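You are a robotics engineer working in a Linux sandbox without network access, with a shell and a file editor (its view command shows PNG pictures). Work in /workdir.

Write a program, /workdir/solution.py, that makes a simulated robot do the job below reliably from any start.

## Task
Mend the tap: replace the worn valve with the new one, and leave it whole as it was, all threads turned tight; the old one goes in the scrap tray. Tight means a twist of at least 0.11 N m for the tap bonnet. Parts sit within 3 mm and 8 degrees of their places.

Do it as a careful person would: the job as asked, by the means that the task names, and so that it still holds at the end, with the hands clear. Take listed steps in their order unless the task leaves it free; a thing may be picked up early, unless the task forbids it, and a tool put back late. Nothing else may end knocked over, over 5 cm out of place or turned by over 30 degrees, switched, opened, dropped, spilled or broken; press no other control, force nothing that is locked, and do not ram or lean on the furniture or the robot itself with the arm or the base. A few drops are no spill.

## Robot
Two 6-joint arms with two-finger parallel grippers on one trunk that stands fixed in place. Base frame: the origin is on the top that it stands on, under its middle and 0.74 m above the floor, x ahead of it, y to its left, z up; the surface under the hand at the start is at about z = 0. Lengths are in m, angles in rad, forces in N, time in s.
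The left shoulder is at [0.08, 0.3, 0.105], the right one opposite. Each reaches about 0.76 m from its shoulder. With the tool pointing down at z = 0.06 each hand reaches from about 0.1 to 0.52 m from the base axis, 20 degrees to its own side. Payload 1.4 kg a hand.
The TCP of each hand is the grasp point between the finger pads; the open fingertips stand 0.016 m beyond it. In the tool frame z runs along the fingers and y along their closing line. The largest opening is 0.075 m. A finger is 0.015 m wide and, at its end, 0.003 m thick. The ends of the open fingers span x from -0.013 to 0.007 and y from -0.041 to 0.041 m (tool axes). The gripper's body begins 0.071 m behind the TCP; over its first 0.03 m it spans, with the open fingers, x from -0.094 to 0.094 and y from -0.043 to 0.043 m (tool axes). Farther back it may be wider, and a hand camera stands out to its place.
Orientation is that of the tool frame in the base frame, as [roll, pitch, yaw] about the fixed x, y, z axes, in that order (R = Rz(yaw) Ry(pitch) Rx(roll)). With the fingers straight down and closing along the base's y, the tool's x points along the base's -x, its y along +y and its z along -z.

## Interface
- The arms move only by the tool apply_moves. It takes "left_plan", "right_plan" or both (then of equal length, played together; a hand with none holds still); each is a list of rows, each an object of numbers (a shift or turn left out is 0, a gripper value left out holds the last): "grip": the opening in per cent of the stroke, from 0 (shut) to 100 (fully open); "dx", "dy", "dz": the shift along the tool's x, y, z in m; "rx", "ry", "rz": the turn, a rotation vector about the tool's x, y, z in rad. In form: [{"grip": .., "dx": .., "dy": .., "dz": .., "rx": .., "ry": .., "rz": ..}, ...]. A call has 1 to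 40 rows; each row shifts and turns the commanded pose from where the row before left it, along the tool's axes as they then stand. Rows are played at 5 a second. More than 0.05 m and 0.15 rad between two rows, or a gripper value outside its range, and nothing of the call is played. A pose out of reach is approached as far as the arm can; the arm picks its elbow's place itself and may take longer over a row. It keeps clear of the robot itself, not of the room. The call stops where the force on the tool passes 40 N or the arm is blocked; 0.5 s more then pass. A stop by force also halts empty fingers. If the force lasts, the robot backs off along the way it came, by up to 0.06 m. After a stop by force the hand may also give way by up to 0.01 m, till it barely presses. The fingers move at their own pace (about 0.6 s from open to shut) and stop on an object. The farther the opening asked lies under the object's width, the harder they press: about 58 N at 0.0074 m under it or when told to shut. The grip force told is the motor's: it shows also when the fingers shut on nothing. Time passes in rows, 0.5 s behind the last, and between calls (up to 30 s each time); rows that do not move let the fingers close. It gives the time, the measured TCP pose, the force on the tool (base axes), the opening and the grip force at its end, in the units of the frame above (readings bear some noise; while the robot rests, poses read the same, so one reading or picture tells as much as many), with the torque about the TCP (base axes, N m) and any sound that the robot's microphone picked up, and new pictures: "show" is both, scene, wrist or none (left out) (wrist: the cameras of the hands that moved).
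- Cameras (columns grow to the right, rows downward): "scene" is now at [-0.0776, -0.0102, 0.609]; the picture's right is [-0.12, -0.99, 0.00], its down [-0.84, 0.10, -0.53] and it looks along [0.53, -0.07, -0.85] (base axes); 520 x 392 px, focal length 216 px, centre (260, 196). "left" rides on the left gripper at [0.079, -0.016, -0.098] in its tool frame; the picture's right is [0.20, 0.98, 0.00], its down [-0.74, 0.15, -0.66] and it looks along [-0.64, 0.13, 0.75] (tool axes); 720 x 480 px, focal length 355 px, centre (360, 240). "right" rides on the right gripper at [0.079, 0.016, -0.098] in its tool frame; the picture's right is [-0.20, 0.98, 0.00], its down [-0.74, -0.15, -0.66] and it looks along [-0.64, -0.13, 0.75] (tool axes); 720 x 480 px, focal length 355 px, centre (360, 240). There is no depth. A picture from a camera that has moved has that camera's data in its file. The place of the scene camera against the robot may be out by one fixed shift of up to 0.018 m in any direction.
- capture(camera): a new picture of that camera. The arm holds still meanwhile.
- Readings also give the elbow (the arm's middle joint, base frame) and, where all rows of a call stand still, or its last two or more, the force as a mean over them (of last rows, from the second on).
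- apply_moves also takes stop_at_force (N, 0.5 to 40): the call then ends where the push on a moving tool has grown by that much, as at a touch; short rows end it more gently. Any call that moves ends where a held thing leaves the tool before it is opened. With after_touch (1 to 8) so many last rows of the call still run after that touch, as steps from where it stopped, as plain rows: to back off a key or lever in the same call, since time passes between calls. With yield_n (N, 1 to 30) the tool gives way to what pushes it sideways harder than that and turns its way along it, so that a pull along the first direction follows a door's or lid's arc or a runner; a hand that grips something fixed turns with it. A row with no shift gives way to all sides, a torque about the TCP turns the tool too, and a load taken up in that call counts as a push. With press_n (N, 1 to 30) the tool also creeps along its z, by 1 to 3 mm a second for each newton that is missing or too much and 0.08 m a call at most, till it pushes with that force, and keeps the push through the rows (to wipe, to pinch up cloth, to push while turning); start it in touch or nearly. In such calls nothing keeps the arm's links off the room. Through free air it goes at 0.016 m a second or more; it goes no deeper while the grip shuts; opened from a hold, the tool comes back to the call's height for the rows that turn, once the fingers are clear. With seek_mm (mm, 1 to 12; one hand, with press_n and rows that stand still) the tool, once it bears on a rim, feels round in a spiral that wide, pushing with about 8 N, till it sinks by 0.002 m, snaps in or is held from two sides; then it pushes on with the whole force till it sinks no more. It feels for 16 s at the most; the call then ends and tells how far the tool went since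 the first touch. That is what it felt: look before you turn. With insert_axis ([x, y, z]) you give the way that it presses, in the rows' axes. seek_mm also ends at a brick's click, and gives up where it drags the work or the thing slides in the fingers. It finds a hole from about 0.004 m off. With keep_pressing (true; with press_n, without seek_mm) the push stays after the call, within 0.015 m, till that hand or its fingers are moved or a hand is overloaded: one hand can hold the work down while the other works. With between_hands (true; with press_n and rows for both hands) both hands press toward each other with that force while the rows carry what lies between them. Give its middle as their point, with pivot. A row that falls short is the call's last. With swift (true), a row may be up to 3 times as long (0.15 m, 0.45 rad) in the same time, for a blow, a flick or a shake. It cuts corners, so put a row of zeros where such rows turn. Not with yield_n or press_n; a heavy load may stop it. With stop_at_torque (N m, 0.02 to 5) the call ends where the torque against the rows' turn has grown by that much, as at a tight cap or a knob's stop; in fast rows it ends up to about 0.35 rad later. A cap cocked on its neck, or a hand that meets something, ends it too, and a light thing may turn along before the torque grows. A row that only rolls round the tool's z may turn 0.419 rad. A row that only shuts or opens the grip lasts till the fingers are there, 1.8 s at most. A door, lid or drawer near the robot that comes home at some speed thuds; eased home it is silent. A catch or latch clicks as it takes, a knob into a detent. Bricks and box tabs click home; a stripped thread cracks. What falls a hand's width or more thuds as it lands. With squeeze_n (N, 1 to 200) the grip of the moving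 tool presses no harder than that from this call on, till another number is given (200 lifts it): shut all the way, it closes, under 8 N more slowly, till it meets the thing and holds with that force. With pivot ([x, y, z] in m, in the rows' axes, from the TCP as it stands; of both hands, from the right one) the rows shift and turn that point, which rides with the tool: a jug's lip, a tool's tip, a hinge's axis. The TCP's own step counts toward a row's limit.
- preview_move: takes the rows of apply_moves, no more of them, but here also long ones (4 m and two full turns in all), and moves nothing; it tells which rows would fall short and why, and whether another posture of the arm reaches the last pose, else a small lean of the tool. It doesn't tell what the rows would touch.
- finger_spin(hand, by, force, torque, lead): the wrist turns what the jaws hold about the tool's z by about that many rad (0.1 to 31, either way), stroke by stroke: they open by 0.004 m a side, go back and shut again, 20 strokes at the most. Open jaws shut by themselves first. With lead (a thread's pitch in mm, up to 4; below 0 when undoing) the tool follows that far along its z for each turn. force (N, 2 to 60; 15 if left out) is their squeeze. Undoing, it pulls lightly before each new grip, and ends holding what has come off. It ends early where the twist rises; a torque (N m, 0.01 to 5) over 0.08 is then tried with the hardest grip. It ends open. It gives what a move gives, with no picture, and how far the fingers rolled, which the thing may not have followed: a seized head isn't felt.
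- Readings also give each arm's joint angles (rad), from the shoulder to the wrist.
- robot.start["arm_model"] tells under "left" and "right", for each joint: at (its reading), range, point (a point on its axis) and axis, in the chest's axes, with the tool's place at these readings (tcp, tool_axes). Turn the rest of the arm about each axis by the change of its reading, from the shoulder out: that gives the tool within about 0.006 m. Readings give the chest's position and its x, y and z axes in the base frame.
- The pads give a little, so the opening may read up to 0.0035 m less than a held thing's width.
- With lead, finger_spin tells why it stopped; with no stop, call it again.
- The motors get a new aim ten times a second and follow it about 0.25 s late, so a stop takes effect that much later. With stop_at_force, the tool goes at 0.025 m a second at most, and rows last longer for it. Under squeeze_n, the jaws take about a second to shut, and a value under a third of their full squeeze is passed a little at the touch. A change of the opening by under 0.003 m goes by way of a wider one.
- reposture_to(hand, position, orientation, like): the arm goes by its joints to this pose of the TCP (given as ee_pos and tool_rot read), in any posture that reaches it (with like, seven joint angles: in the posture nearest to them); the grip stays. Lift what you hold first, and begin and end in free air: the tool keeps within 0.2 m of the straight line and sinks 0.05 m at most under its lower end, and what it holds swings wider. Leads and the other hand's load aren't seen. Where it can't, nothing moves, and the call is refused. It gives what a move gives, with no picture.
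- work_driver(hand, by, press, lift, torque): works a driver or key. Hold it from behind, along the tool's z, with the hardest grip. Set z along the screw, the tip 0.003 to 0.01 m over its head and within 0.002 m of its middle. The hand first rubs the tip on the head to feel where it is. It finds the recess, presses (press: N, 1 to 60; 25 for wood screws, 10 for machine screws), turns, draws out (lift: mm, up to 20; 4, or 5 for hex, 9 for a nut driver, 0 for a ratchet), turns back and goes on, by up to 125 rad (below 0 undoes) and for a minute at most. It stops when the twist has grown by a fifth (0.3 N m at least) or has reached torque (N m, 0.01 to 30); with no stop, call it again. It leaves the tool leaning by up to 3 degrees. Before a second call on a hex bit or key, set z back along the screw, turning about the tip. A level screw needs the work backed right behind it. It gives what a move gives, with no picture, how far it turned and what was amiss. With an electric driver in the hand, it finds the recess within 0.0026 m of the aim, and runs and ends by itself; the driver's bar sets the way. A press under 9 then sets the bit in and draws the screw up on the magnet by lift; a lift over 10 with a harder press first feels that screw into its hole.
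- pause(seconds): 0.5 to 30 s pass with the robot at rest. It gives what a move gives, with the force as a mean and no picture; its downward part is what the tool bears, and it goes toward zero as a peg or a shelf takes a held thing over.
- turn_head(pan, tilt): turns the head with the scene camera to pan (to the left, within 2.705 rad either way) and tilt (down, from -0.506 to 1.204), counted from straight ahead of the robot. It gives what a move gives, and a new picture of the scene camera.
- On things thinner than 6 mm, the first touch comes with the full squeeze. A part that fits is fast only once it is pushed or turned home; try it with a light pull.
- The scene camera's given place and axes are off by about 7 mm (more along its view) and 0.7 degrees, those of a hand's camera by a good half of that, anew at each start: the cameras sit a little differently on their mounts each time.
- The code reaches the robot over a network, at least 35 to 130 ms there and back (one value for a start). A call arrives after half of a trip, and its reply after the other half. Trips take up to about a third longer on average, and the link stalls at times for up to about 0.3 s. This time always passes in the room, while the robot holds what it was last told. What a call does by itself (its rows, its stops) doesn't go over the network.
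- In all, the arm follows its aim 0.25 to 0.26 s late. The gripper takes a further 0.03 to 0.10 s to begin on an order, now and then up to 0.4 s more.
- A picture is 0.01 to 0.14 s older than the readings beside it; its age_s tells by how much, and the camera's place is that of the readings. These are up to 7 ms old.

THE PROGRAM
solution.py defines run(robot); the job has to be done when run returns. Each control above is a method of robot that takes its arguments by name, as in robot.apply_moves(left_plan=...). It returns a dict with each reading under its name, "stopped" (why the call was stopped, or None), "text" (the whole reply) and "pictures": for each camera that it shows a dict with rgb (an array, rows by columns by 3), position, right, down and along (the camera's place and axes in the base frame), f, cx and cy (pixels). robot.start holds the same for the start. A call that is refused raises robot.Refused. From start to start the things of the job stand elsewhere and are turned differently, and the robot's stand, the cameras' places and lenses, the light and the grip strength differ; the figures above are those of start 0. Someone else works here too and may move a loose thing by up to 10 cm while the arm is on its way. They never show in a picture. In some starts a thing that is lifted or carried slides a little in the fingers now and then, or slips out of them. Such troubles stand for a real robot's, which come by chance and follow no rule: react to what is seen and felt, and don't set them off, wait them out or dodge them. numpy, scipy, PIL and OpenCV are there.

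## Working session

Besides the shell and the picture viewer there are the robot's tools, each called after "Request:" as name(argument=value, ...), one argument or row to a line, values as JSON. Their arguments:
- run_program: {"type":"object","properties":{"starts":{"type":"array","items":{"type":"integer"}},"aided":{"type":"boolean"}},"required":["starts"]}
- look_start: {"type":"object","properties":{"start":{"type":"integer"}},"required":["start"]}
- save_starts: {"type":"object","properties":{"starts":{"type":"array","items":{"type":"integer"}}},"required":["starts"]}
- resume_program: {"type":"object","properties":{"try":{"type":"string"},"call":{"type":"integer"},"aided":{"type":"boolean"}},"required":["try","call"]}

Start 0 reads:
time_s: 0.0
left_ee_pos: [0.3972, 0.2958, 0.112]
left_tool_rot: [-3.135, -0.007, 3.141]
left_ft_force: [0.7, -0.5, 0.5]
left_ft_torque: [0.0, -0.03, 0.01]
left_width: 0.075
left_grasp_force: 0.0
left_joint angles: [0.009, 0.433, 0.0, 1.349, 1.368, 1.564, 0.009]
left_elbow: [0.1909, 0.299, 0.3449]
right_ee_pos: [0.397, -0.296, 0.1241]
right_tool_rot: [3.136, -0.016, -3.142]
right_ft_force: [0.1, -0.2, -0.1]
right_ft_torque: [-0.01, 0.0, -0.02]
right_width: 0.075
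right_grasp_force: 0.1
right_joint angles: [0.009, 0.445, 0.0, 1.286, 1.428, 1.566, 0.009]
right_elbow: [0.194, -0.2989, 0.343]
chest position: [-0.0001, -0.0002, 0.1051]
chest axes: [[1.0, 0.0, 0.0], [0.0, 1.0, 0.0], [0.0, 0.0, 1.0]]
head pan, tilt: [-0.122, 1.009]
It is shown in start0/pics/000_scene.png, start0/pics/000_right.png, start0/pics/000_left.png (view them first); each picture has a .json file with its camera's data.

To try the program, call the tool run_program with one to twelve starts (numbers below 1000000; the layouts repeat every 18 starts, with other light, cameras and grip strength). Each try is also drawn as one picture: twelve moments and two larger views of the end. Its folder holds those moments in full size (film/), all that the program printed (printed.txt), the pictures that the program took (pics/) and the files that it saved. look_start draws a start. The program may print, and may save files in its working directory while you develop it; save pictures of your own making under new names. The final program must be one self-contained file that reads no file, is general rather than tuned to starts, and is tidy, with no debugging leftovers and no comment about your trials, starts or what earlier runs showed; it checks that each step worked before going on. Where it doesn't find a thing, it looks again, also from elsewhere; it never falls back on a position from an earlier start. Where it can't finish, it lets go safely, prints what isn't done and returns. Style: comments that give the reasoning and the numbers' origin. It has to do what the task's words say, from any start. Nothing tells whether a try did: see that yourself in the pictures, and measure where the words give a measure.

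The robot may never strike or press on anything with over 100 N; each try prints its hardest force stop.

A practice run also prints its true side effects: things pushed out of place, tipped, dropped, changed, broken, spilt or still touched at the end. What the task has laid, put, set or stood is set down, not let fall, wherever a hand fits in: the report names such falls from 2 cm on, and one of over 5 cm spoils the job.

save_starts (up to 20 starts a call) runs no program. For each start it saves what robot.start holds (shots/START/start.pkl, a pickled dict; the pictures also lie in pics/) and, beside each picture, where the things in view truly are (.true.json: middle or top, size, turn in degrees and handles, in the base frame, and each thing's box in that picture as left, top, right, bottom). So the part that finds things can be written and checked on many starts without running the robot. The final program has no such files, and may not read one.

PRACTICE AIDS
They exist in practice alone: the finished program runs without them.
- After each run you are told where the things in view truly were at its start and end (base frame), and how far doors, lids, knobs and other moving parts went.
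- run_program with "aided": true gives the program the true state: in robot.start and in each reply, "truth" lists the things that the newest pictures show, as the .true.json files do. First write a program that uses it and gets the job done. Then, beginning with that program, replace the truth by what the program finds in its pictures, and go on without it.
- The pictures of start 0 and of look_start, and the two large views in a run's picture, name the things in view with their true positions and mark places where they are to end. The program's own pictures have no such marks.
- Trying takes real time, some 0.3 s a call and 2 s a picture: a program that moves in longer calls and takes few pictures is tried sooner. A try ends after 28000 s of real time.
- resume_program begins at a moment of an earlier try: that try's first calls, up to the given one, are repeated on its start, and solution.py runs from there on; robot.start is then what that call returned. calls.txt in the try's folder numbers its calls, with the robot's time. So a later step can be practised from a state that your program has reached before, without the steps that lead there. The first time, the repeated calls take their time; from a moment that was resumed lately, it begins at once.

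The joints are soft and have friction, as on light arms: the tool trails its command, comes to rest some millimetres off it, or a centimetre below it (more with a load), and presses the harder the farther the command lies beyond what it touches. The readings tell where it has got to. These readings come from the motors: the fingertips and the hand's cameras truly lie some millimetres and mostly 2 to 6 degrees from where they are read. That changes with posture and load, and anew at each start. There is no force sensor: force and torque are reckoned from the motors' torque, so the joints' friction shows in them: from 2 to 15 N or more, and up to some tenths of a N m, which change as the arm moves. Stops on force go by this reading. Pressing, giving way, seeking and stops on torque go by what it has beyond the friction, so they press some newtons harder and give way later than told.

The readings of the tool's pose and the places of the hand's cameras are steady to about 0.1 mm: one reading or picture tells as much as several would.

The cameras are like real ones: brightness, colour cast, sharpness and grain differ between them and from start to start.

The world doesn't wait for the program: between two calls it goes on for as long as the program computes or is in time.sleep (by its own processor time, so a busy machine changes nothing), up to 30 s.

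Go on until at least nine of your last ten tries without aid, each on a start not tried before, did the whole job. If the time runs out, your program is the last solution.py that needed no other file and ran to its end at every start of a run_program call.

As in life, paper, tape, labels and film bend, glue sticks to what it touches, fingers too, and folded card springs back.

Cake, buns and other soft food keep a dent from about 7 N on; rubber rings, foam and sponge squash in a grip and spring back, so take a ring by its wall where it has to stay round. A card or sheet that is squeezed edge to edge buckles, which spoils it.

```bash
cd /workdir; ls -laR . | head -50; cat start0/pics/*.json; nproc; free -g; python3 -V; pip list 2>/dev/null
```

```text
.:
total 16
drwxr-xr-x  4 agent agent 4096 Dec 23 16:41 .
drwxr-xr-x 22 root  root  4096 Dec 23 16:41 ..
drwxr-xr-x  2 agent agent 4096 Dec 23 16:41 pics
drwxr-xr-x  3 agent agent 4096 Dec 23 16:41 start0

./pics:
total 8
drwxr-xr-x 2 agent agent 4096 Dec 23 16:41 .
drwxr-xr-x 4 agent agent 4096 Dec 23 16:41 ..

./start0:
total 12
drwxr-xr-x 3 agent agent 4096 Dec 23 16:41 .
drwxr-xr-x 4 agent agent 4096 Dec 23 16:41 ..
drwxr-xr-x 2 agent agent 4096 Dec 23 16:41 pics

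./start0/pics:
total 1188
drwxr-xr-x 2 agent agent   4096 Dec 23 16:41 .
drwxr-xr-x 3 agent agent   4096 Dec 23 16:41 ..
-rw-r--r-- 1 agent agent    197 Jan  1  1970 000_left.json
-rw-r--r-- 1 agent agent 449757 Jan  1  1970 000_left.png
-rw-r--r-- 1 agent agent    199 Jan  1  1970 000_right.json
-rw-r--r-- 1 agent agent 477318 Jan  1  1970 000_right.png
-rw-r--r-- 1 agent agent    198 Jan  1  1970 000_scene.json
-rw-r--r-- 1 agent agent 262661 Jan  1  1970 000_scene.png
{"position": [0.3189, 0.28, 0.2102], "right": [-0.2041, 0.9789, -0.0041], "down": [0.7429, 0.1576, 0.6506], "along": [0.6375, 0.1298, -0.7594], "f": 355.1, "cx": 360.0, "cy": 240.0, "age_s": 0.045}{"position": [0.3208, -0.2803, 0.2236], "right": [0.2019, 0.9794, 0.0027], "down": [0.7488, -0.1561, 0.6441], "along": [0.6313, -0.128, -0.7649], "f": 355.1, "cx": 360.0, "cy": 240.0, "age_s": 0.042}{"position": [-0.0776, -0.0102, 0.609], "right": [-0.1226, -0.9925, 0.0], "down": [-0.84, 0.1037, -0.5326], "along": [0.5286, -0.0653, -0.8464], "f": 216.5, "cx": 260.0, "cy": 196.0, "age_s": 0.029}2
               total        used        free      shared  buff/cache   available
Mem:               3           0           3           0           0           3
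Swap:              0           0           0
Python 3.13.15
```

View /workdir/start0/pics/000_scene.png

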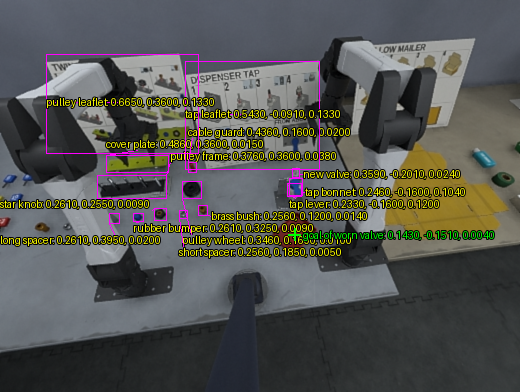

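View /workdir/start0/pics/000_right.png

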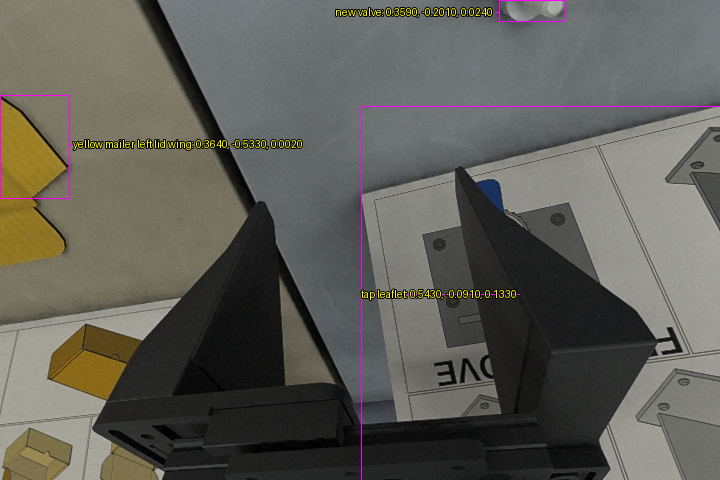

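View /workdir/start0/pics/000_left.png

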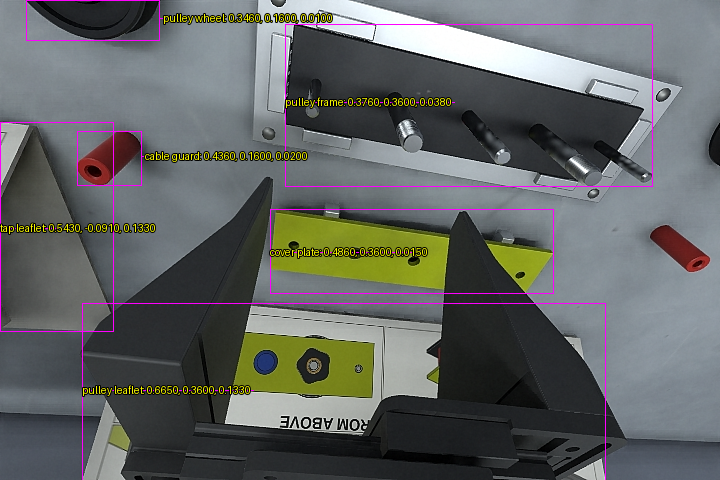

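Request:
save_starts(
  starts=[0,1,2,3,4,5,6,7,8,9,10,11,12,13,14,15,16,17],
)

```text
shots/0: start.pkl, pics/000_scene.true.json, pics/000_right.true.json, pics/000_left.true.json
shots/1: start.pkl, pics/000_scene.true.json, pics/000_right.true.json, pics/000_left.true.json
shots/2: start.pkl, pics/000_scene.true.json, pics/000_right.true.json, pics/000_left.true.json
shots/3: start.pkl, pics/000_scene.true.json, pics/000_right.true.json, pics/000_left.true.json
shots/4: start.pkl, pics/000_scene.true.json, pics/000_right.true.json, pics/000_left.true.json
shots/5: start.pkl, pics/000_scene.true.json, pics/000_right.true.json, pics/000_left.true.json
shots/6: start.pkl, pics/000_scene.true.json, pics/000_right.true.json, pics/000_left.true.json
shots/7: start.pkl, pics/000_scene.true.json, pics/000_right.true.json, pics/000_left.true.json
shots/8: start.pkl, pics/000_scene.true.json, pics/000_right.true.json, pics/000_left.true.json
shots/9: start.pkl, pics/000_scene.true.json, pics/000_right.true.json, pics/000_left.true.json
shots/10: start.pkl, pics/000_scene.true.json, pics/000_right.true.json, pics/000_left.true.json
shots/11: start.pkl, pics/000_scene.true.json, pics/000_right.true.json, pics/000_left.true.json
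shots/12: start.pkl, pics/000_scene.true.json, pics/000_right.true.json, pics/000_left.true.json
shots/13: start.pkl, pics/000_scene.true.json, pics/000_right.true.json, pics/000_left.true.json
shots/14: start.pkl, pics/000_scene.true.json, pics/000_right.true.json, pics/000_left.true.json
shots/15: start.pkl, pics/000_scene.true.json, pics/000_right.true.json, pics/000_left.true.json
shots/16: start.pkl, pics/000_scene.true.json, pics/000_right.true.json, pics/000_left.true.json
shots/17: start.pkl, pics/000_scene.true.json, pics/000_right.true.json, pics/000_left.true.json
```

```bash
cd /workdir; python3 -c "
import json,pickle
from PIL import Image
ims=[]
for s in range(18):
    t=json.load(open(f'shots/{s}/pics/000_scene.true.json'))
    d=pickle.load(open(f'shots/{s}/start.pkl','rb'))
    print(s, d['head pan, tilt'], d['left_ee_pos'], d['right_ee_pos'], d['pictures']['scene']['position'], d['pictures']['scene']['f'],d['pictures']['right']['f'])
    for th in t['things']:
        if 'tap' in th['name'] or 'valve' in th['name']:
            print('   ',th['name'],th.get('centre',th.get('top')),th['size'],th['yaw'])
    print('    others', [th['name'] for th in t['things'] if not('tap' in th['name'] or 'valve' in th['name'])])
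    ims.append(Image.open(f'shots/{s}/pics/000_scene.png'))
for k in range(2):
    M=Image.new('RGB',(520*3,392*3))
    for i in range(9):
        M.paste(ims[k*9+i],((i%3)*520,(i//3)*392))
    M.save(f'/tmp/m{k}.png')
"
```

```text
0 [-0.122, 1.009] [0.3972, 0.2958, 0.112] [0.397, -0.296, 0.1241] [-0.0776 -0.0102  0.609 ] 216.5 355.1
    new valve [0.359, -0.201, 0.024] [0.021, 0.021, 0.047] 90.0
    tap bonnet [0.246, -0.16, 0.104] [0.037, 0.037, 0.042] -90.0
    tap lever [0.233, -0.16, 0.12] [0.029, 0.054, 0.017] -90.0
    tap scrap [0.143, -0.151, 0.004] [0.079, 0.104] -145.0
    tap leaflet [0.543, -0.091, 0.133] [0.42, 0.193, 0.265] -86.0
    others ['pulley frame', 'cover plate', 'cable guard', 'rubber bumper', 'star knob', 'pulley wheel', 'long spacer', 'short spacer', 'brass bush', 'pulley leaflet', 'yellow mailer left lid wing']
1 [-0.513, 0.911] [0.3973, 0.2952, 0.1207] [0.3987, -0.2961, 0.124] [-0.0808 -0.0446  0.6175] 255.1 355.1
    new valve [0.223, 0.001, 0.024] [0.021, 0.021, 0.047] -145.0
    tap bonnet [0.246, -0.21, 0.104] [0.037, 0.037, 0.042] -90.0
    tap lever [0.233, -0.21, 0.12] [0.029, 0.054, 0.017] -90.0
    tap scrap [0.235, -0.337, 0.004] [0.079, 0.104] 98.0
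    tap leaflet [0.581, -0.163, 0.133] [0.42, 0.193, 0.265] -92.0
    others ['pulley frame', 'cover plate', 'long spacer', 'rubber bumper', 'star knob', 'scrap tray', 'cable guard', 'pulley wheel', 'short spacer', 'pulley wheel', 'pulley leaflet']
2 [-0.513, 0.937] [0.3983, 0.2956, 0.1149] [0.3964, -0.2959, 0.1246] [-0.0825 -0.0436  0.6152] 265.3 355.1
    new valve [0.163, -0.059, 0.024] [0.021, 0.021, 0.047] -69.0
    tap bonnet [0.146, -0.16, 0.104] [0.037, 0.037, 0.042] -90.0
    tap lever [0.133, -0.16, 0.12] [0.029, 0.054, 0.017] -90.0
    tap scrap [0.235, -0.293, 0.004] [0.079, 0.104] -76.0
    tap leaflet [0.497, -0.109, 0.133] [0.42, 0.193, 0.265] -80.0
    others ['cover plate', 'pulley frame', 'pulley leaflet', 'cable guard', 'scrap tray', 'pulley wheel', 'rubber bumper', 'star knob', 'short spacer', 'yellow mailer left lid wing', 'brass bush']
3 [0.154, 1.042] [0.3975, 0.2958, 0.1222] [0.3953, -0.296, 0.1253] [-0.0808  0.0123  0.6063] 223.8 355.1
    new valve [0.171, -0.144, 0.024] [0.021, 0.021, 0.047] -166.0
    tap bonnet [0.246, -0.16, 0.104] [0.037, 0.037, 0.042] -90.0
    tap lever [0.233, -0.16, 0.12] [0.029, 0.054, 0.017] -90.0
    tap scrap [0.213, 0.002, 0.004] [0.079, 0.104] -61.0
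    tap leaflet [0.509, -0.141, 0.133] [0.42, 0.193, 0.265] -75.0
    others ['pulley frame', 'cover plate', 'cable guard', 'rubber bumper', 'star knob', 'pulley wheel', 'long spacer', 'short spacer', 'brass bush', 'yellow mailer left lid wing', 'pulley leaflet']
4 [-0.049, 1.084] [0.3959, 0.2955, 0.1214] [0.396, -0.2958, 0.1251] [-0.0837 -0.0038  0.603 ] 199.8 355.1
    new valve [0.329, 0.025, 0.024] [0.021, 0.021, 0.047] 118.0
    tap bonnet [0.196, -0.16, 0.104] [0.037, 0.037, 0.042] -90.0
    tap lever [0.183, -0.16, 0.12] [0.029, 0.054, 0.017] -90.0
    tap scrap [0.297, -0.262, 0.004] [0.079, 0.104] 146.0
    tap leaflet [0.557, -0.125, 0.133] [0.42, 0.193, 0.265] -110.0
    others ['cover plate', 'pulley frame', 'scrap tray', 'cable guard', 'pulley wheel', 'rubber bumper', 'star knob', 'pulley leaflet', 'short spacer', 'brass bush', 'pulley wheel']
5 [-0.745, 1.018] [0.3974, 0.2962, 0.1259] [0.3869, -0.2209, 0.1258] [-0.0995 -0.0558  0.6083] 205.9 355.1
    new valve [0.203, -0.254, 0.024] [0.021, 0.021, 0.047] -31.0
    tap bonnet [0.246, -0.16, 0.104] [0.037, 0.037, 0.042] -90.0
    tap lever [0.233, -0.16, 0.12] [0.029, 0.054, 0.017] -90.0
    tap scrap [0.181, -0.073, 0.004] [0.079, 0.104] -125.0
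    tap leaflet [0.498, -0.117, 0.133] [0.42, 0.193, 0.265] -96.0
    others ['pulley frame', 'cover plate', 'cable guard', 'rubber bumper', 'star knob', 'pulley wheel', 'long spacer', 'short spacer', 'brass bush', 'pulley leaflet', 'scrap tray']
6 [-0.133, 1.107] [0.396, 0.2953, 0.1211] [0.3978, -0.2956, 0.1244] [-0.0863 -0.0098  0.6014] 224.8 355.1
    new valve [0.192, -0.167, 0.024] [0.021, 0.021, 0.047] 100.0
    tap bonnet [0.246, -0.16, 0.104] [0.037, 0.037, 0.042] -90.0
    tap lever [0.233, -0.16, 0.12] [0.029, 0.054, 0.017] -90.0
    tap scrap [0.15, -0.053, 0.004] [0.079, 0.104] 109.0
    tap leaflet [0.557, -0.118, 0.133] [0.42, 0.193, 0.265] -85.0
    others ['pulley frame', 'cover plate', 'cable guard', 'rubber bumper', 'star knob', 'pulley wheel', 'long spacer', 'short spacer', 'brass bush', 'yellow mailer left lid wing', 'pulley leaflet']
7 [-0.197, 1.052] [0.3959, 0.2955, 0.1208] [0.396, -0.2952, 0.1242] [-0.0823 -0.0155  0.6054] 204.2 355.1
    new valve [0.139, -0.251, 0.024] [0.021, 0.021, 0.047] -161.0
    tap bonnet [0.246, -0.16, 0.104] [0.037, 0.037, 0.042] -90.0
    tap lever [0.233, -0.16, 0.12] [0.029, 0.054, 0.017] -90.0
    tap scrap [0.23, 0.004, 0.004] [0.079, 0.104] 74.0
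    tap leaflet [0.578, -0.114, 0.133] [0.42, 0.193, 0.265] -107.0
    others ['pulley frame', 'cover plate', 'cable guard', 'rubber bumper', 'star knob', 'pulley wheel', 'long spacer', 'short spacer', 'brass bush', 'yellow mailer left lid wing', 'pulley leaflet']
8 [-0.431, 1.19] [0.3966, 0.2954, 0.1237] [0.3871, -0.2218, 0.1267] [-0.0998 -0.0277  0.5954] 250.4 355.1
    new valve [0.172, -0.218, 0.024] [0.021, 0.021, 0.047] -14.0
    tap bonnet [0.246, -0.16, 0.104] [0.037, 0.037, 0.042] -90.0
    tap lever [0.233, -0.16, 0.12] [0.029, 0.054, 0.017] -90.0
    tap scrap [0.255, 0.01, 0.004] [0.079, 0.104] -20.0
    tap leaflet [0.489, -0.136, 0.133] [0.42, 0.193, 0.265] -92.0
    others ['pulley frame', 'cover plate', 'cable guard', 'rubber bumper', 'star knob', 'pulley wheel', 'long spacer', 'short spacer', 'brass bush', 'pulley leaflet', 'scrap tray']
9 [-0.901, 1.19] [0.3972, 0.2961, 0.1111] [0.3977, -0.2958, 0.1242] [-0.1188 -0.052   0.5955] 215.1 355.1
    new valve [0.176, -0.127, 0.024] [0.021, 0.021, 0.047] -11.0
    tap bonnet [0.246, -0.16, 0.104] [0.037, 0.037, 0.042] -90.0
    tap lever [0.233, -0.16, 0.12] [0.029, 0.054, 0.017] -90.0
    tap scrap [0.276, -0.302, 0.004] [0.079, 0.104] 131.0
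    tap leaflet [0.596, -0.121, 0.133] [0.42, 0.193, 0.265] -70.0
    others ['pulley frame', 'cover plate', 'cable guard', 'scrap tray', 'rubber bumper', 'star knob', 'pulley wheel', 'long spacer', 'short spacer', 'brass bush', 'pulley leaflet']
10 [-0.438, 1.162] [0.3961, 0.2959, 0.1243] [0.304, -0.2957, 0.1274] [-0.0976 -0.0293  0.5973] 194.9 355.1
    new valve [0.108, -0.102, 0.024] [0.021, 0.021, 0.047] 140.0
    tap bonnet [0.196, -0.16, 0.104] [0.037, 0.037, 0.042] -90.0
    tap lever [0.183, -0.16, 0.12] [0.029, 0.054, 0.017] -90.0
    tap scrap [0.247, -0.292, 0.004] [0.079, 0.104] -65.0
    tap leaflet [0.471, -0.13, 0.133] [0.42, 0.193, 0.265] -101.0
    others ['cover plate', 'scrap tray', 'pulley frame', 'cable guard', 'pulley wheel', 'rubber bumper', 'star knob', 'pulley leaflet', 'short spacer', 'yellow mailer left inner wall', 'yellow mailer left back ear']
11 [-0.557, 0.922] [0.3961, 0.2952, 0.1277] [0.302, -0.2965, 0.1284] [-0.0835 -0.0477  0.6166] 264.2 355.1
    new valve [0.158, -0.116, 0.024] [0.021, 0.021, 0.047] -93.0
    tap bonnet [0.196, -0.21, 0.104] [0.037, 0.037, 0.042] -90.0
    tap lever [0.183, -0.21, 0.12] [0.029, 0.054, 0.017] -90.0
    tap scrap [0.226, -0.356, 0.004] [0.079, 0.104] 85.0
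    tap leaflet [0.444, -0.166, 0.133] [0.42, 0.193, 0.265] -85.0
    others ['cover plate', 'pulley frame', 'scrap tray', 'cable guard', 'pulley leaflet', 'long spacer', 'rubber bumper', 'star knob', 'pulley wheel', 'short spacer', 'yellow mailer left inner wall']
12 [-0.183, 1.105] [0.3969, 0.2955, 0.1215] [0.3967, -0.2953, 0.1247] [-0.0867 -0.0135  0.6015] 197.0 355.1
    new valve [0.256, 0.008, 0.024] [0.021, 0.021, 0.047] 39.0
    tap bonnet [0.246, -0.16, 0.104] [0.037, 0.037, 0.042] -90.0
    tap lever [0.233, -0.16, 0.12] [0.029, 0.054, 0.017] -90.0
    tap scrap [0.245, -0.271, 0.004] [0.079, 0.104] -114.0
    tap leaflet [0.586, -0.1, 0.133] [0.42, 0.193, 0.265] -97.0
    others ['pulley frame', 'cover plate', 'cable guard', 'rubber bumper', 'star knob', 'pulley wheel', 'scrap tray', 'long spacer', 'short spacer', 'brass bush', 'pulley leaflet']
13 [-0.368, 0.972] [0.3964, 0.2955, 0.1213] [0.3967, -0.2953, 0.1243] [-0.0797 -0.0309  0.6121] 232.2 355.1
    new valve [0.223, -0.051, 0.024] [0.021, 0.021, 0.047] -83.0
    tap bonnet [0.246, -0.16, 0.104] [0.037, 0.037, 0.042] -90.0
    tap lever [0.233, -0.16, 0.12] [0.029, 0.054, 0.017] -90.0
    tap scrap [0.336, -0.28, 0.004] [0.079, 0.104] -81.0
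    tap leaflet [0.583, -0.143, 0.133] [0.42, 0.193, 0.265] -92.0
    others ['pulley frame', 'scrap tray', 'cover plate', 'cable guard', 'rubber bumper', 'star knob', 'pulley wheel', 'long spacer', 'short spacer', 'brass bush', 'yellow mailer left lid wing']
14 [-0.159, 1.201] [0.3967, 0.295, 0.1256] [0.3928, -0.2956, 0.1262] [-0.0954 -0.0103  0.5948] 255.4 355.1
    new valve [0.342, -0.068, 0.024] [0.021, 0.021, 0.047] 121.0
    tap bonnet [0.246, -0.16, 0.104] [0.037, 0.037, 0.042] -90.0
    tap lever [0.233, -0.16, 0.12] [0.029, 0.054, 0.017] -90.0
    tap scrap [0.176, -0.028, 0.004] [0.079, 0.104] -174.0
    tap leaflet [0.525, -0.123, 0.133] [0.42, 0.193, 0.265] -78.0
    others ['pulley frame', 'cover plate', 'cable guard', 'rubber bumper', 'star knob', 'pulley wheel', 'long spacer', 'short spacer', 'brass bush', 'yellow mailer left lid wing', 'pulley leaflet']
15 [-0.208, 1.087] [0.3961, 0.2955, 0.1211] [0.3968, -0.2957, 0.1245] [-0.0855 -0.0156  0.6027] 215.3 355.1
    new valve [0.063, -0.107, 0.024] [0.021, 0.021, 0.047] 162.0
    tap bonnet [0.246, -0.16, 0.104] [0.037, 0.037, 0.042] -90.0
    tap lever [0.233, -0.16, 0.12] [0.029, 0.054, 0.017] -90.0
    tap scrap [0.236, -0.015, 0.004] [0.079, 0.104] -171.0
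    tap leaflet [0.524, -0.106, 0.133] [0.42, 0.193, 0.265] -81.0
    others ['pulley frame', 'cover plate', 'cable guard', 'rubber bumper', 'star knob', 'pulley wheel', 'long spacer', 'short spacer', 'brass bush', 'yellow mailer left lid wing', 'pulley leaflet']
16 [-0.382, 1.201] [0.3967, 0.2956, 0.1231] [0.304, -0.2961, 0.1266] [-0.0993 -0.0244  0.5948] 243.0 355.1
    new valve [0.283, -0.06, 0.024] [0.021, 0.021, 0.047] 29.0
    tap bonnet [0.246, -0.16, 0.104] [0.037, 0.037, 0.042] -90.0
    tap lever [0.233, -0.16, 0.12] [0.029, 0.054, 0.017] -90.0
    tap scrap [0.163, 0.045, 0.004] [0.079, 0.104] -77.0
    others ['pulley frame', 'cover plate', 'cable guard', 'rubber bumper', 'star knob', 'pulley wheel', 'long spacer', 'short spacer', 'yellow mailer left inner wall', 'brass bush', 'yellow mailer left wall top', 'yellow mailer left back ear']
17 [-0.286, 1.119] [0.3969, 0.2953, 0.1211] [0.3971, -0.2956, 0.1246] [-0.0896 -0.0208  0.6005] 262.6 355.1
    new valve [0.21, -0.078, 0.024] [0.021, 0.021, 0.047] 9.0
    tap bonnet [0.246, -0.16, 0.104] [0.037, 0.037, 0.042] -90.0
    tap lever [0.233, -0.16, 0.12] [0.029, 0.054, 0.017] -90.0
    tap scrap [0.251, -0.286, 0.004] [0.079, 0.104] -95.0
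    tap leaflet [0.584, -0.133, 0.133] [0.42, 0.193, 0.265] -80.0
    others ['pulley frame', 'cover plate', 'cable guard', 'rubber bumper', 'star knob', 'pulley wheel', 'scrap tray', 'long spacer', 'short spacer', 'brass bush', 'pulley leaflet']
```

View /tmp/m0.png

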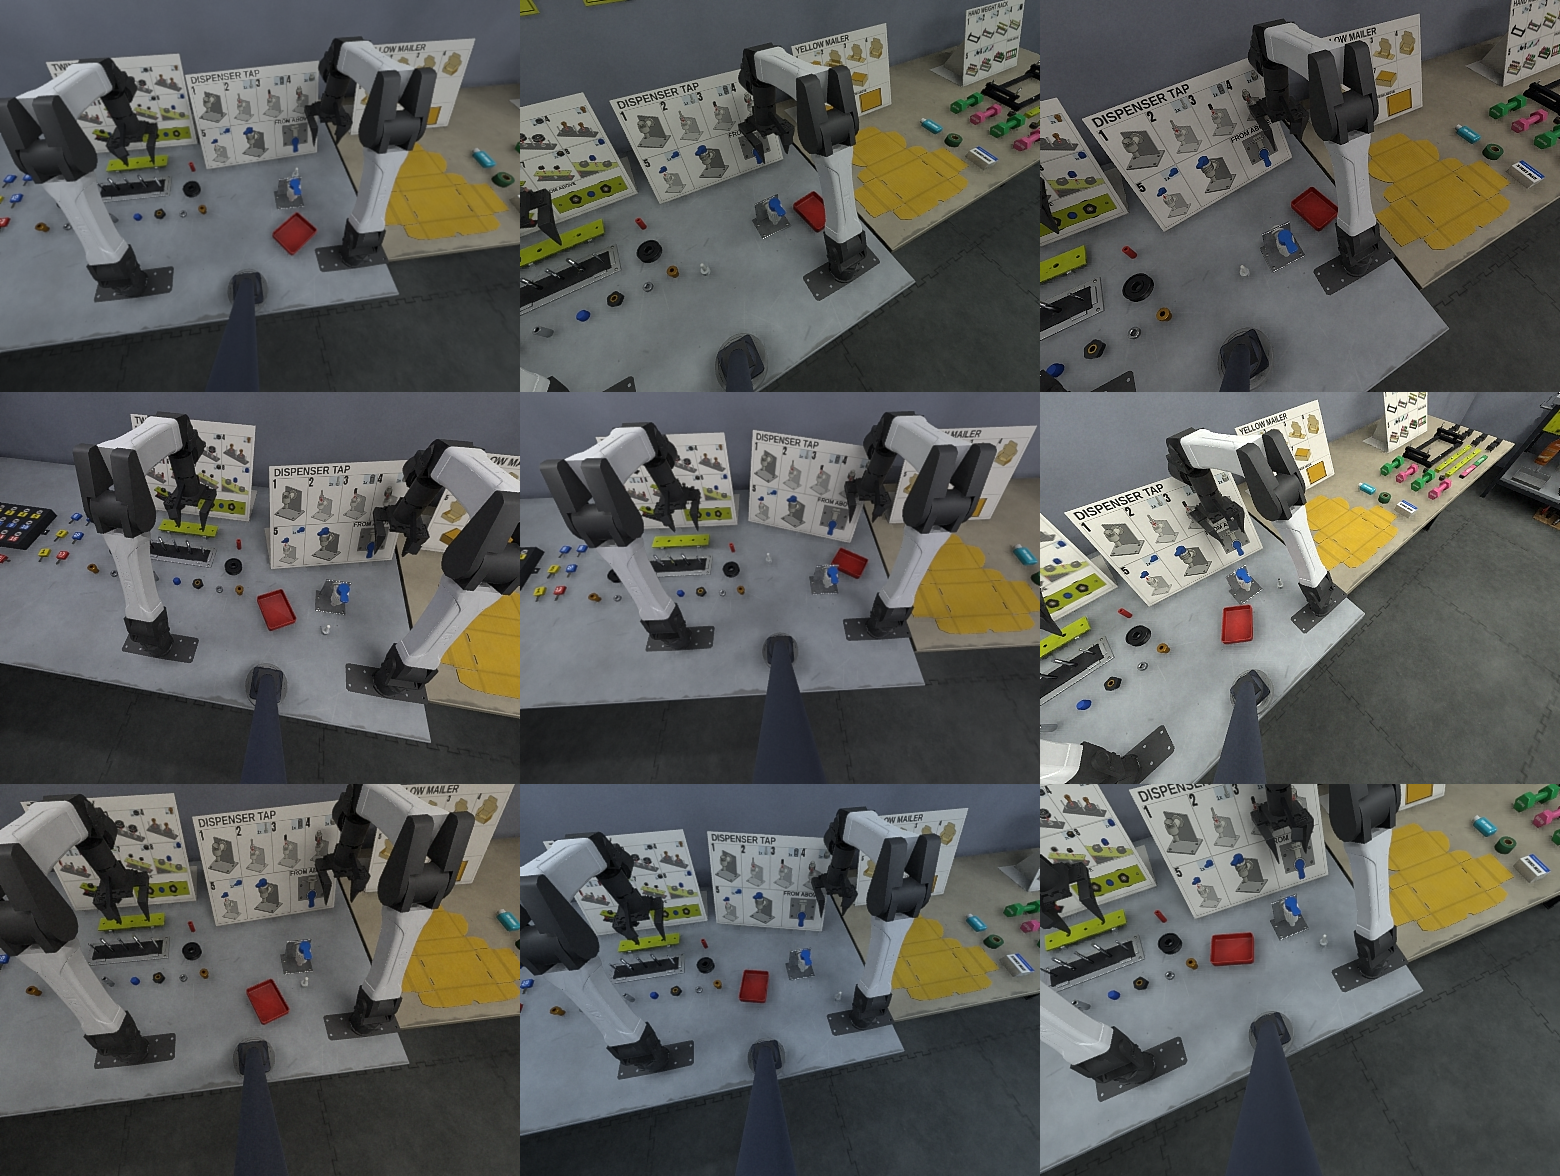

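View /tmp/m1.png

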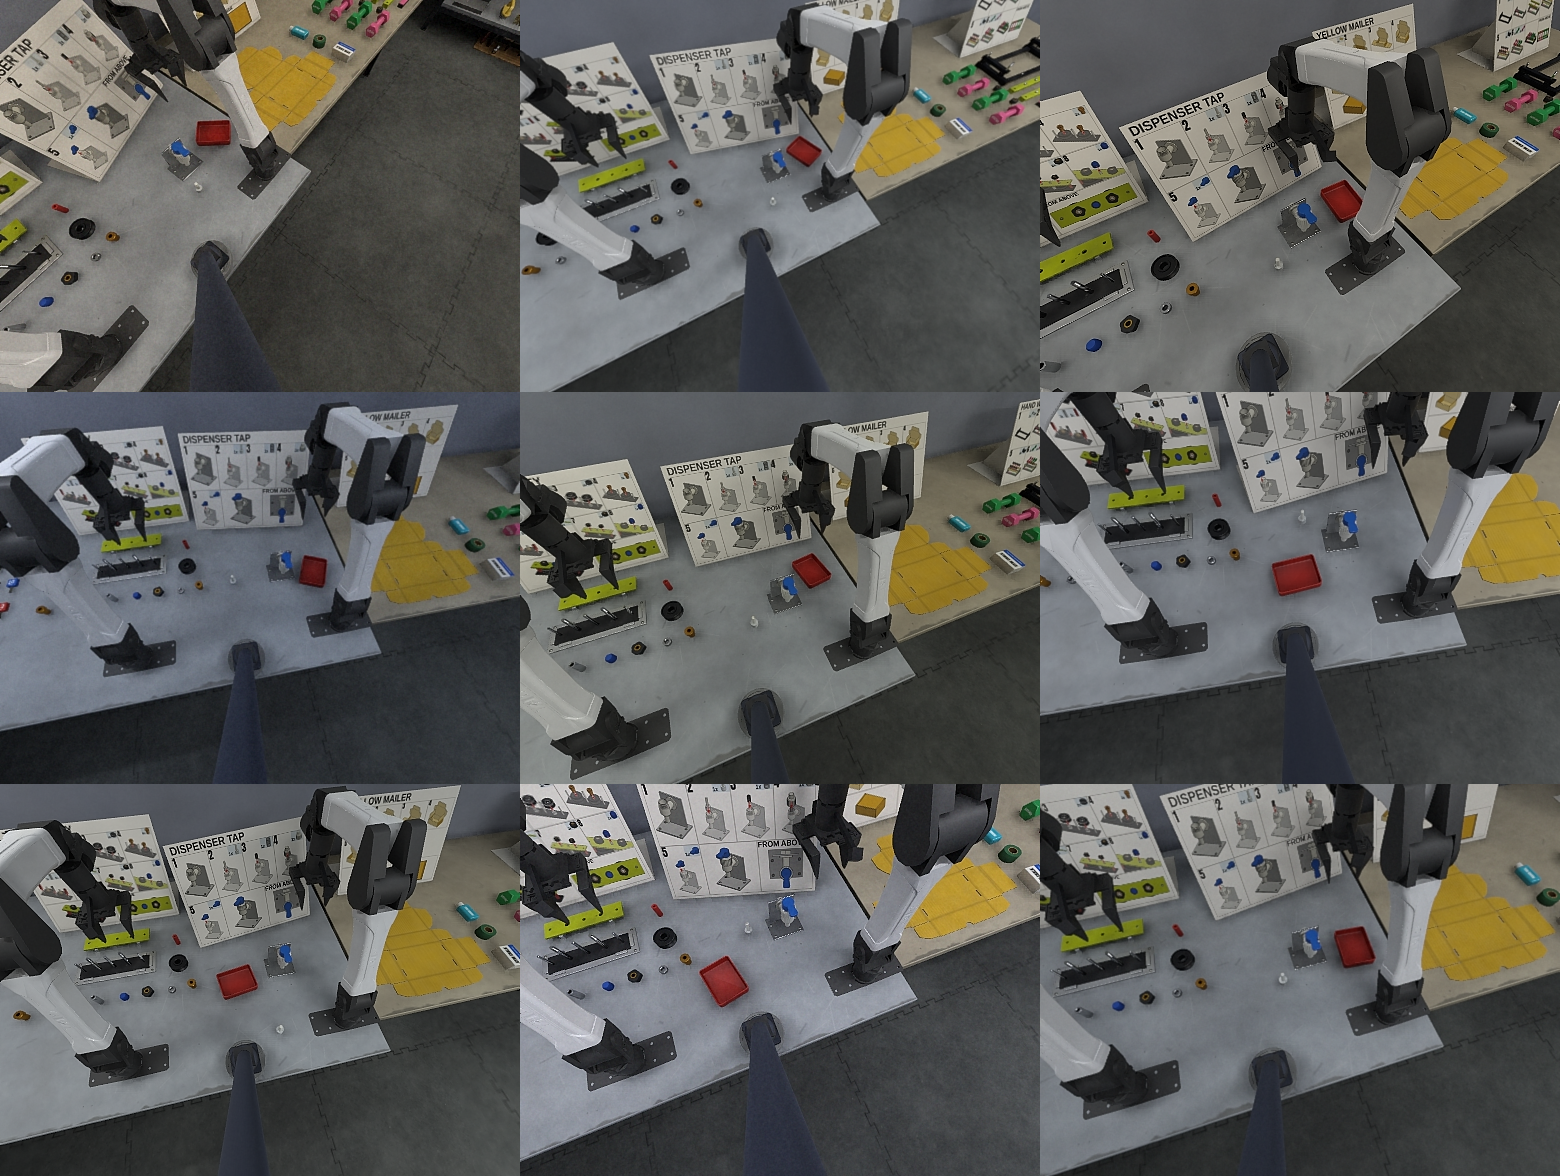

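```bash
mkdir -p /workdir/dev; cd /workdir; cat > dev/lib0.py <<'EOF'
import numpy as np, pickle
from scipy.spatial.transform import Rotation as Rot
np.set_printoptions(precision=4, suppress=True, linewidth=200)
R0 = np.array([[-1.,0,0],[0,1,0],[0,0,-1]])
def Rz(a): return Rot.from_euler('z',a).as_matrix()
def Ry(a): return Rot.from_euler('y',a).as_matrix()
def Rx(a): return Rot.from_euler('x',a).as_matrix()
class Arm:
    def __init__(s, robot, side='right'):
        s.r=robot; s.side=side; s.last=robot.start
        s.cp,s.cR=s.pose(); s.log=[]
    def pose(s):
        return np.array(s.last[s.side+'_ee_pos']), Rot.from_euler('xyz',s.last[s.side+'_tool_rot']).as_matrix()
    def note(s,o,tag=''):
        s.last=o
        p,R=s.pose()
        print(f"[{tag}] t={o['time_s']} p={p} cmd-p={(s.cp-p)*1000} rot err={np.degrees(Rot.from_matrix(s.cR@R.T).as_rotvec())} F={o[s.side+'_ft_force']} T={o[s.side+'_ft_torque']} w={o[s.side+'_width']} gf={o[s.side+'_grasp_force']} q={o[s.side+'_joint angles']} stop={o['stopped']}")
        s.log.append((tag,s.cp.copy(),s.cR.copy(),o))
        return o
    def rows(s,p,R,step=0.03,ang=0.12,n=None):
        rv=Rot.from_matrix(s.cR.T@R).as_rotvec()
        if n is None: n=int(max(1,np.ceil(np.linalg.norm(p-s.cp)/step),np.ceil(np.linalg.norm(rv)/ang)))
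        out=[]
        d=(p-s.cp)/n
        for i in range(n):
            Ri=s.cR@Rot.from_rotvec(rv*i/n).as_matrix()
            t=Ri.T@d
            out.append(dict(dx=t[0],dy=t[1],dz=t[2],rx=rv[0]/n,ry=rv[1]/n,rz=rv[2]/n))
        out=[{k:float(v) for k,v in r.items()} for r in out]
        return out
    def go(s,p,R=None,grip=None,tag='',step=0.03,ang=0.12,n=None,hold=0,**kw):
        p=np.array(p,float); R=s.cR if R is None else R
        rows=s.rows(p,R,step,ang,n)+[{'dx':0.} for _ in range(hold)]
        if grip is not None: rows[0]['grip']=grip
        o=s.r.apply_moves(**{s.side+'_plan':rows},**kw)
        s.cp,s.cR=p,R
        return s.note(o,tag)
    def save(s,name='log.pkl'):
        pickle.dump(s.log,open(name,'wb'))
EOF
cat > dev/e1.py <<'EOF'
def run(robot):
    a=Arm(robot)
    print(robot.start.get('truth'))
    o=a.go([0.38,-0.28,0.22],R0,tag='up')
    print(o['text'])
    a.go([0.38,-0.15,0.26],R0,tag='leaflet',show='both')
    a.go([0.42,-0.15,0.26],Ry(-0.2)@R0,tag='leaflet',show='wrist')
    a.go([0.42,-0.05,0.26],Ry(-0.2)@R0,tag='leaflet',show='wrist')
    a.go([0.30,-0.16,0.22],R0,tag='tap')
    a.go([0.24,-0.16,0.17],R0,tag='tap',show='both')
    a.go([0.20,-0.16,0.15],R0,tag='tap',show='wrist')
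    a.go([0.246,-0.16,0.16],Rz(np.pi/2)@R0,tag='tap',show='wrist')
    a.go([0.246,-0.22,0.13],Rz(np.pi/2)@R0,tag='tap',show='wrist')
    a.go([0.246,-0.22,0.17],Rz(np.pi/2)@R0,tag='tap')
    a.go([0.246,-0.16,0.17],R0,tag='tap')
    a.go([0.246,-0.16,0.16],Rz(-np.pi/2)@R0,tag='tap',show='wrist')
    a.go([0.246,-0.10,0.16],Rz(-np.pi/2)@R0,tag='tap')
    a.go([0.246,-0.10,0.10],Rz(-np.pi/2)@R0,tag='tap',show='wrist')
    a.go([0.246,-0.10,0.17],Rz(-np.pi/2)@R0,tag='tap')
    a.go([0.34,-0.20,0.17],R0,tag='valve')
    o=a.go([0.34,-0.20,0.07],R0,tag='valve',show='both')
    print(o['text'])
    print(o.get('truth'))
    a.save()
EOF
cat dev/lib0.py dev/e1.py > solution.py
```

```text
(no output)
```

Request:
run_program(
  starts=[0],
  aided=true,
)

```text
start 0: the program ran to its end; ended at 25 s after 17 calls; force stops 0; side effects: none; picture: runs/002_start0/film.png
truly, at the start (base frame, m): new valve middle [0.359, -0.201, 0.024], turned 90.0 degrees; tap bonnet middle [0.246, -0.16, 0.104], turned -90.0 degrees; tap lever middle [0.233, -0.16, 0.12], turned -90.0 degrees; tap scrap top [0.143, -0.151, 0.004], turned -145.0 degrees; pulley frame middle [0.376, 0.36, 0.038], turned -90.0 degrees; cover plate middle [0.486, 0.36, 0.015], turned -90.0 degrees; cable guard middle [0.436, 0.16, 0.02], turned -90.0 degrees; rubber bumper middle [0.261, 0.325, 0.009], turned -90.0 degrees; star knob middle [0.261, 0.255, 0.009], turned -90.0 degrees; pulley wheel middle [0.346, 0.16, 0.01], turned -90.0 degrees; long spacer middle [0.261, 0.395, 0.02], turned -90.0 degrees; short spacer middle [0.256, 0.185, 0.005], turned -90.0 degrees; brass bush middle [0.256, 0.12, 0.014], turned -90.0 degrees; tap leaflet middle [0.543, -0.091, 0.133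], turned -86.0 degrees; pulley leaflet middle [0.665, 0.36, 0.133], turned -90.0 degrees; yellow mailer left lid wing middle [0.364, -0.533, 0.002], turned to 0.0 degrees (shut 90.0, open 0.0)
truly, at the end (base frame, m): new valve middle [0.359, -0.201, 0.024], turned 90.0 degrees; tap bonnet middle [0.246, -0.16, 0.104], turned -90.0 degrees; tap lever middle [0.233, -0.16, 0.12], turned -90.0 degrees; tap scrap top [0.143, -0.151, 0.004], turned -145.0 degrees; yellow mailer left back ear middle [0.276, -0.519, 0.002], turned to 0.0 degrees (shut 90.0, open 0.0); yellow mailer left inner wall middle [0.191, -0.453, 0.002], turned to 0.0 degrees (shut 90.0, open 0.0); yellow mailer left wall top middle [0.191, -0.483, 0.002], turned to 0.0 degrees (shut 90.0, open 0.0); pulley frame middle [0.376, 0.36, 0.038], turned -90.0 degrees; yellow mailer left lid wing middle [0.364, -0.533, 0.002], turned to 0.0 degrees (shut 90.0, open 0.0); yellow mailer left outer wall middle [0.191, -0.514, 0.002], turned to -0.0 degrees (shut 90.0, open 0.0); cover plate middle [0.486, 0.36, 0.015], turned -90.0 degrees; cable guard middle [0.436, 0.16, 0.02], turned -90.0 degrees; rubber bumper middle [0.261, 0.325, 0.009], turned -90.0 degrees; star knob middle [0.261, 0.255, 0.009], turned -90.0 degrees; pulley wheel middle [0.346, 0.16, 0.01], turned -90.0 degrees; long spacer middle [0.261, 0.395, 0.02], turned -90.0 degrees
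truly, parts that move: yellow mailer left lid wing turns from 90 (shut) to 0 (open) degrees: 0 at the start, 0 to 0 on the way, 0 at the end; yellow mailer left inner wall turns from 90 (shut) to 0 (open) degrees: 0 at the start, 0 to 0 on the way, 0 at the end; yellow mailer left wall top turns from 90 (shut) to 0 (open) degrees: 0 at the start, 0 to 0 on the way, 0 at the end; yellow mailer left back ear turns from 90 (shut) to 0 (open) degrees: 0 at the start, 0 to 0 on the way, 0 at the end; yellow mailer left outer wall turns from 90 (shut) to 0 (open) degrees: -0 at the start, -0 to -0 on the way, -0 at the end
21, 0.021, 0.047], 'yaw': 90.0, 'tilt': 0, 'foot_top_z': [0.0, 0.047]}, {'name': 'tap bonnet', 'centre': [0.246, -0.16, 0.104], 'size': [0.037, 0.037, 0.042], 'yaw': -90.0, 'tilt': 0, 'foot_top_z': [0.084, 0.125]}, {'name': 'tap lever', 'centre': [0.233, -0.16, 0.12], 'size': [0.029, 0.054, 0.017], 'yaw': -90.0, 'tilt': 0, 'foot_top_z': [0.111, 0.128]}, {'name': 'tap scrap', 'top': [0.143, -0.151, 0.004], 'size': [0.079, 0.104], 'yaw': -145.0}, {'name': 'yellow mailer left back ear', 'centre': [0.276, -0.519, 0.002], 'handles': [[0.272, -0.498, 0.002]], 'moves': 'turns', 'axis': [1.0, 0.0, 0.0], 'pivot': [0.278, -0.545, 0.002], 'now': 0.0, 'shut_open': [90.0, 0.0]}, {'name': 'yellow mailer left inner wall', 'centre': [0.191, -0.453, 0.002], 'handles': [[0.191, -0.434, 0.002]], 'moves': 'turns', 'axis': [1.0, 0.0, 0.0], 'pivot': [0.191, -0.48, 0.002], 'now': 0.0, 'shut_open': [90.0, 0.0]}, {'name': 'yellow mailer left wall top', 'centre': [0.191, -0.483, 0.002], 'moves': 'turns', 'axis': [1.0, 0.0, 0.0], 'pivot': [0.191, -0.487, 0.002], 'now': 0.0, 'shut_open': [90.0, 0.0]}, {'name': 'pulley frame', 'centre': [0.376, 0.36, 0.038], 'size': [0.212, 0.052, 0.066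], 'yaw': -90.0, 'tilt': 0, 'foot_top_z': [0.005, 0.071]}, {'name': 'yellow mailer left lid wing', 'centre': [0.364, -0.533, 0.002], 'handles': [[0.377, -0.515, 0.002]], 'moves': 'turns', 'axis': [1.0, 0.0, 0.0], 'pivot': [0.361, -0.553, 0.002], 'now': 0.0, 'shut_open': [90.0, 0.0]}, {'name': 'yellow mailer left outer wall', 'centre': [0.191, -0.514, 0.002], 'moves': 'turns', 'axis': [1.0, 0.0, 0.0], 'pivot': [0.191, -0.542, 0.002], 'now': -0.0, 'shut_open': [90.0, 0.0]}, {'name': 'cover plate', 'centre': [0.486, 0.36, 0.015], 'size': [0.212, 0.052, 0.005], 'yaw': -90.0, 'tilt': 0, 'foot_top_z': [0.012, 0.017]}, {'name': 'cable guard', 'centre': [0.436, 0.16, 0.02], 'size': [0.016, 0.015, 0.039], 'yaw': -90.0, 'tilt': 0, 'foot_top_z': [0.0, 0.039]}, {'name': 'rubber bumper', 'centre': [0.261, 0.325, 0.009], 'size': [0.022, 0.022, 0.018], 'yaw': -90.0, 'tilt': 0, 'foot_top_z': [0.0, 0.018]}, {'name': 'star knob', 'centre': [0.261, 0.255, 0.009], 'size': [0.033, 0.031, 0.018], 'yaw': -90.0, 'tilt': 0, 'foot_top_z': [0.0, 0.018]}, {'name': 'pulley wheel', 'centre': [0.346, 0.16, 0.01], 'size': [0.058, 0.057, 0.02], 'yaw': -90.0, 'tilt': 0, 'foot_top_z': [0.0, 0.02]}, {'name': 'long spacer', 'centre': [0.261, 0.395, 0.02], 'size': [0.016, 0.015, 0.039], 'yaw': -90.0, 'tilt': 0, 'foot_top_z': [0.0, 0.039]}]
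```

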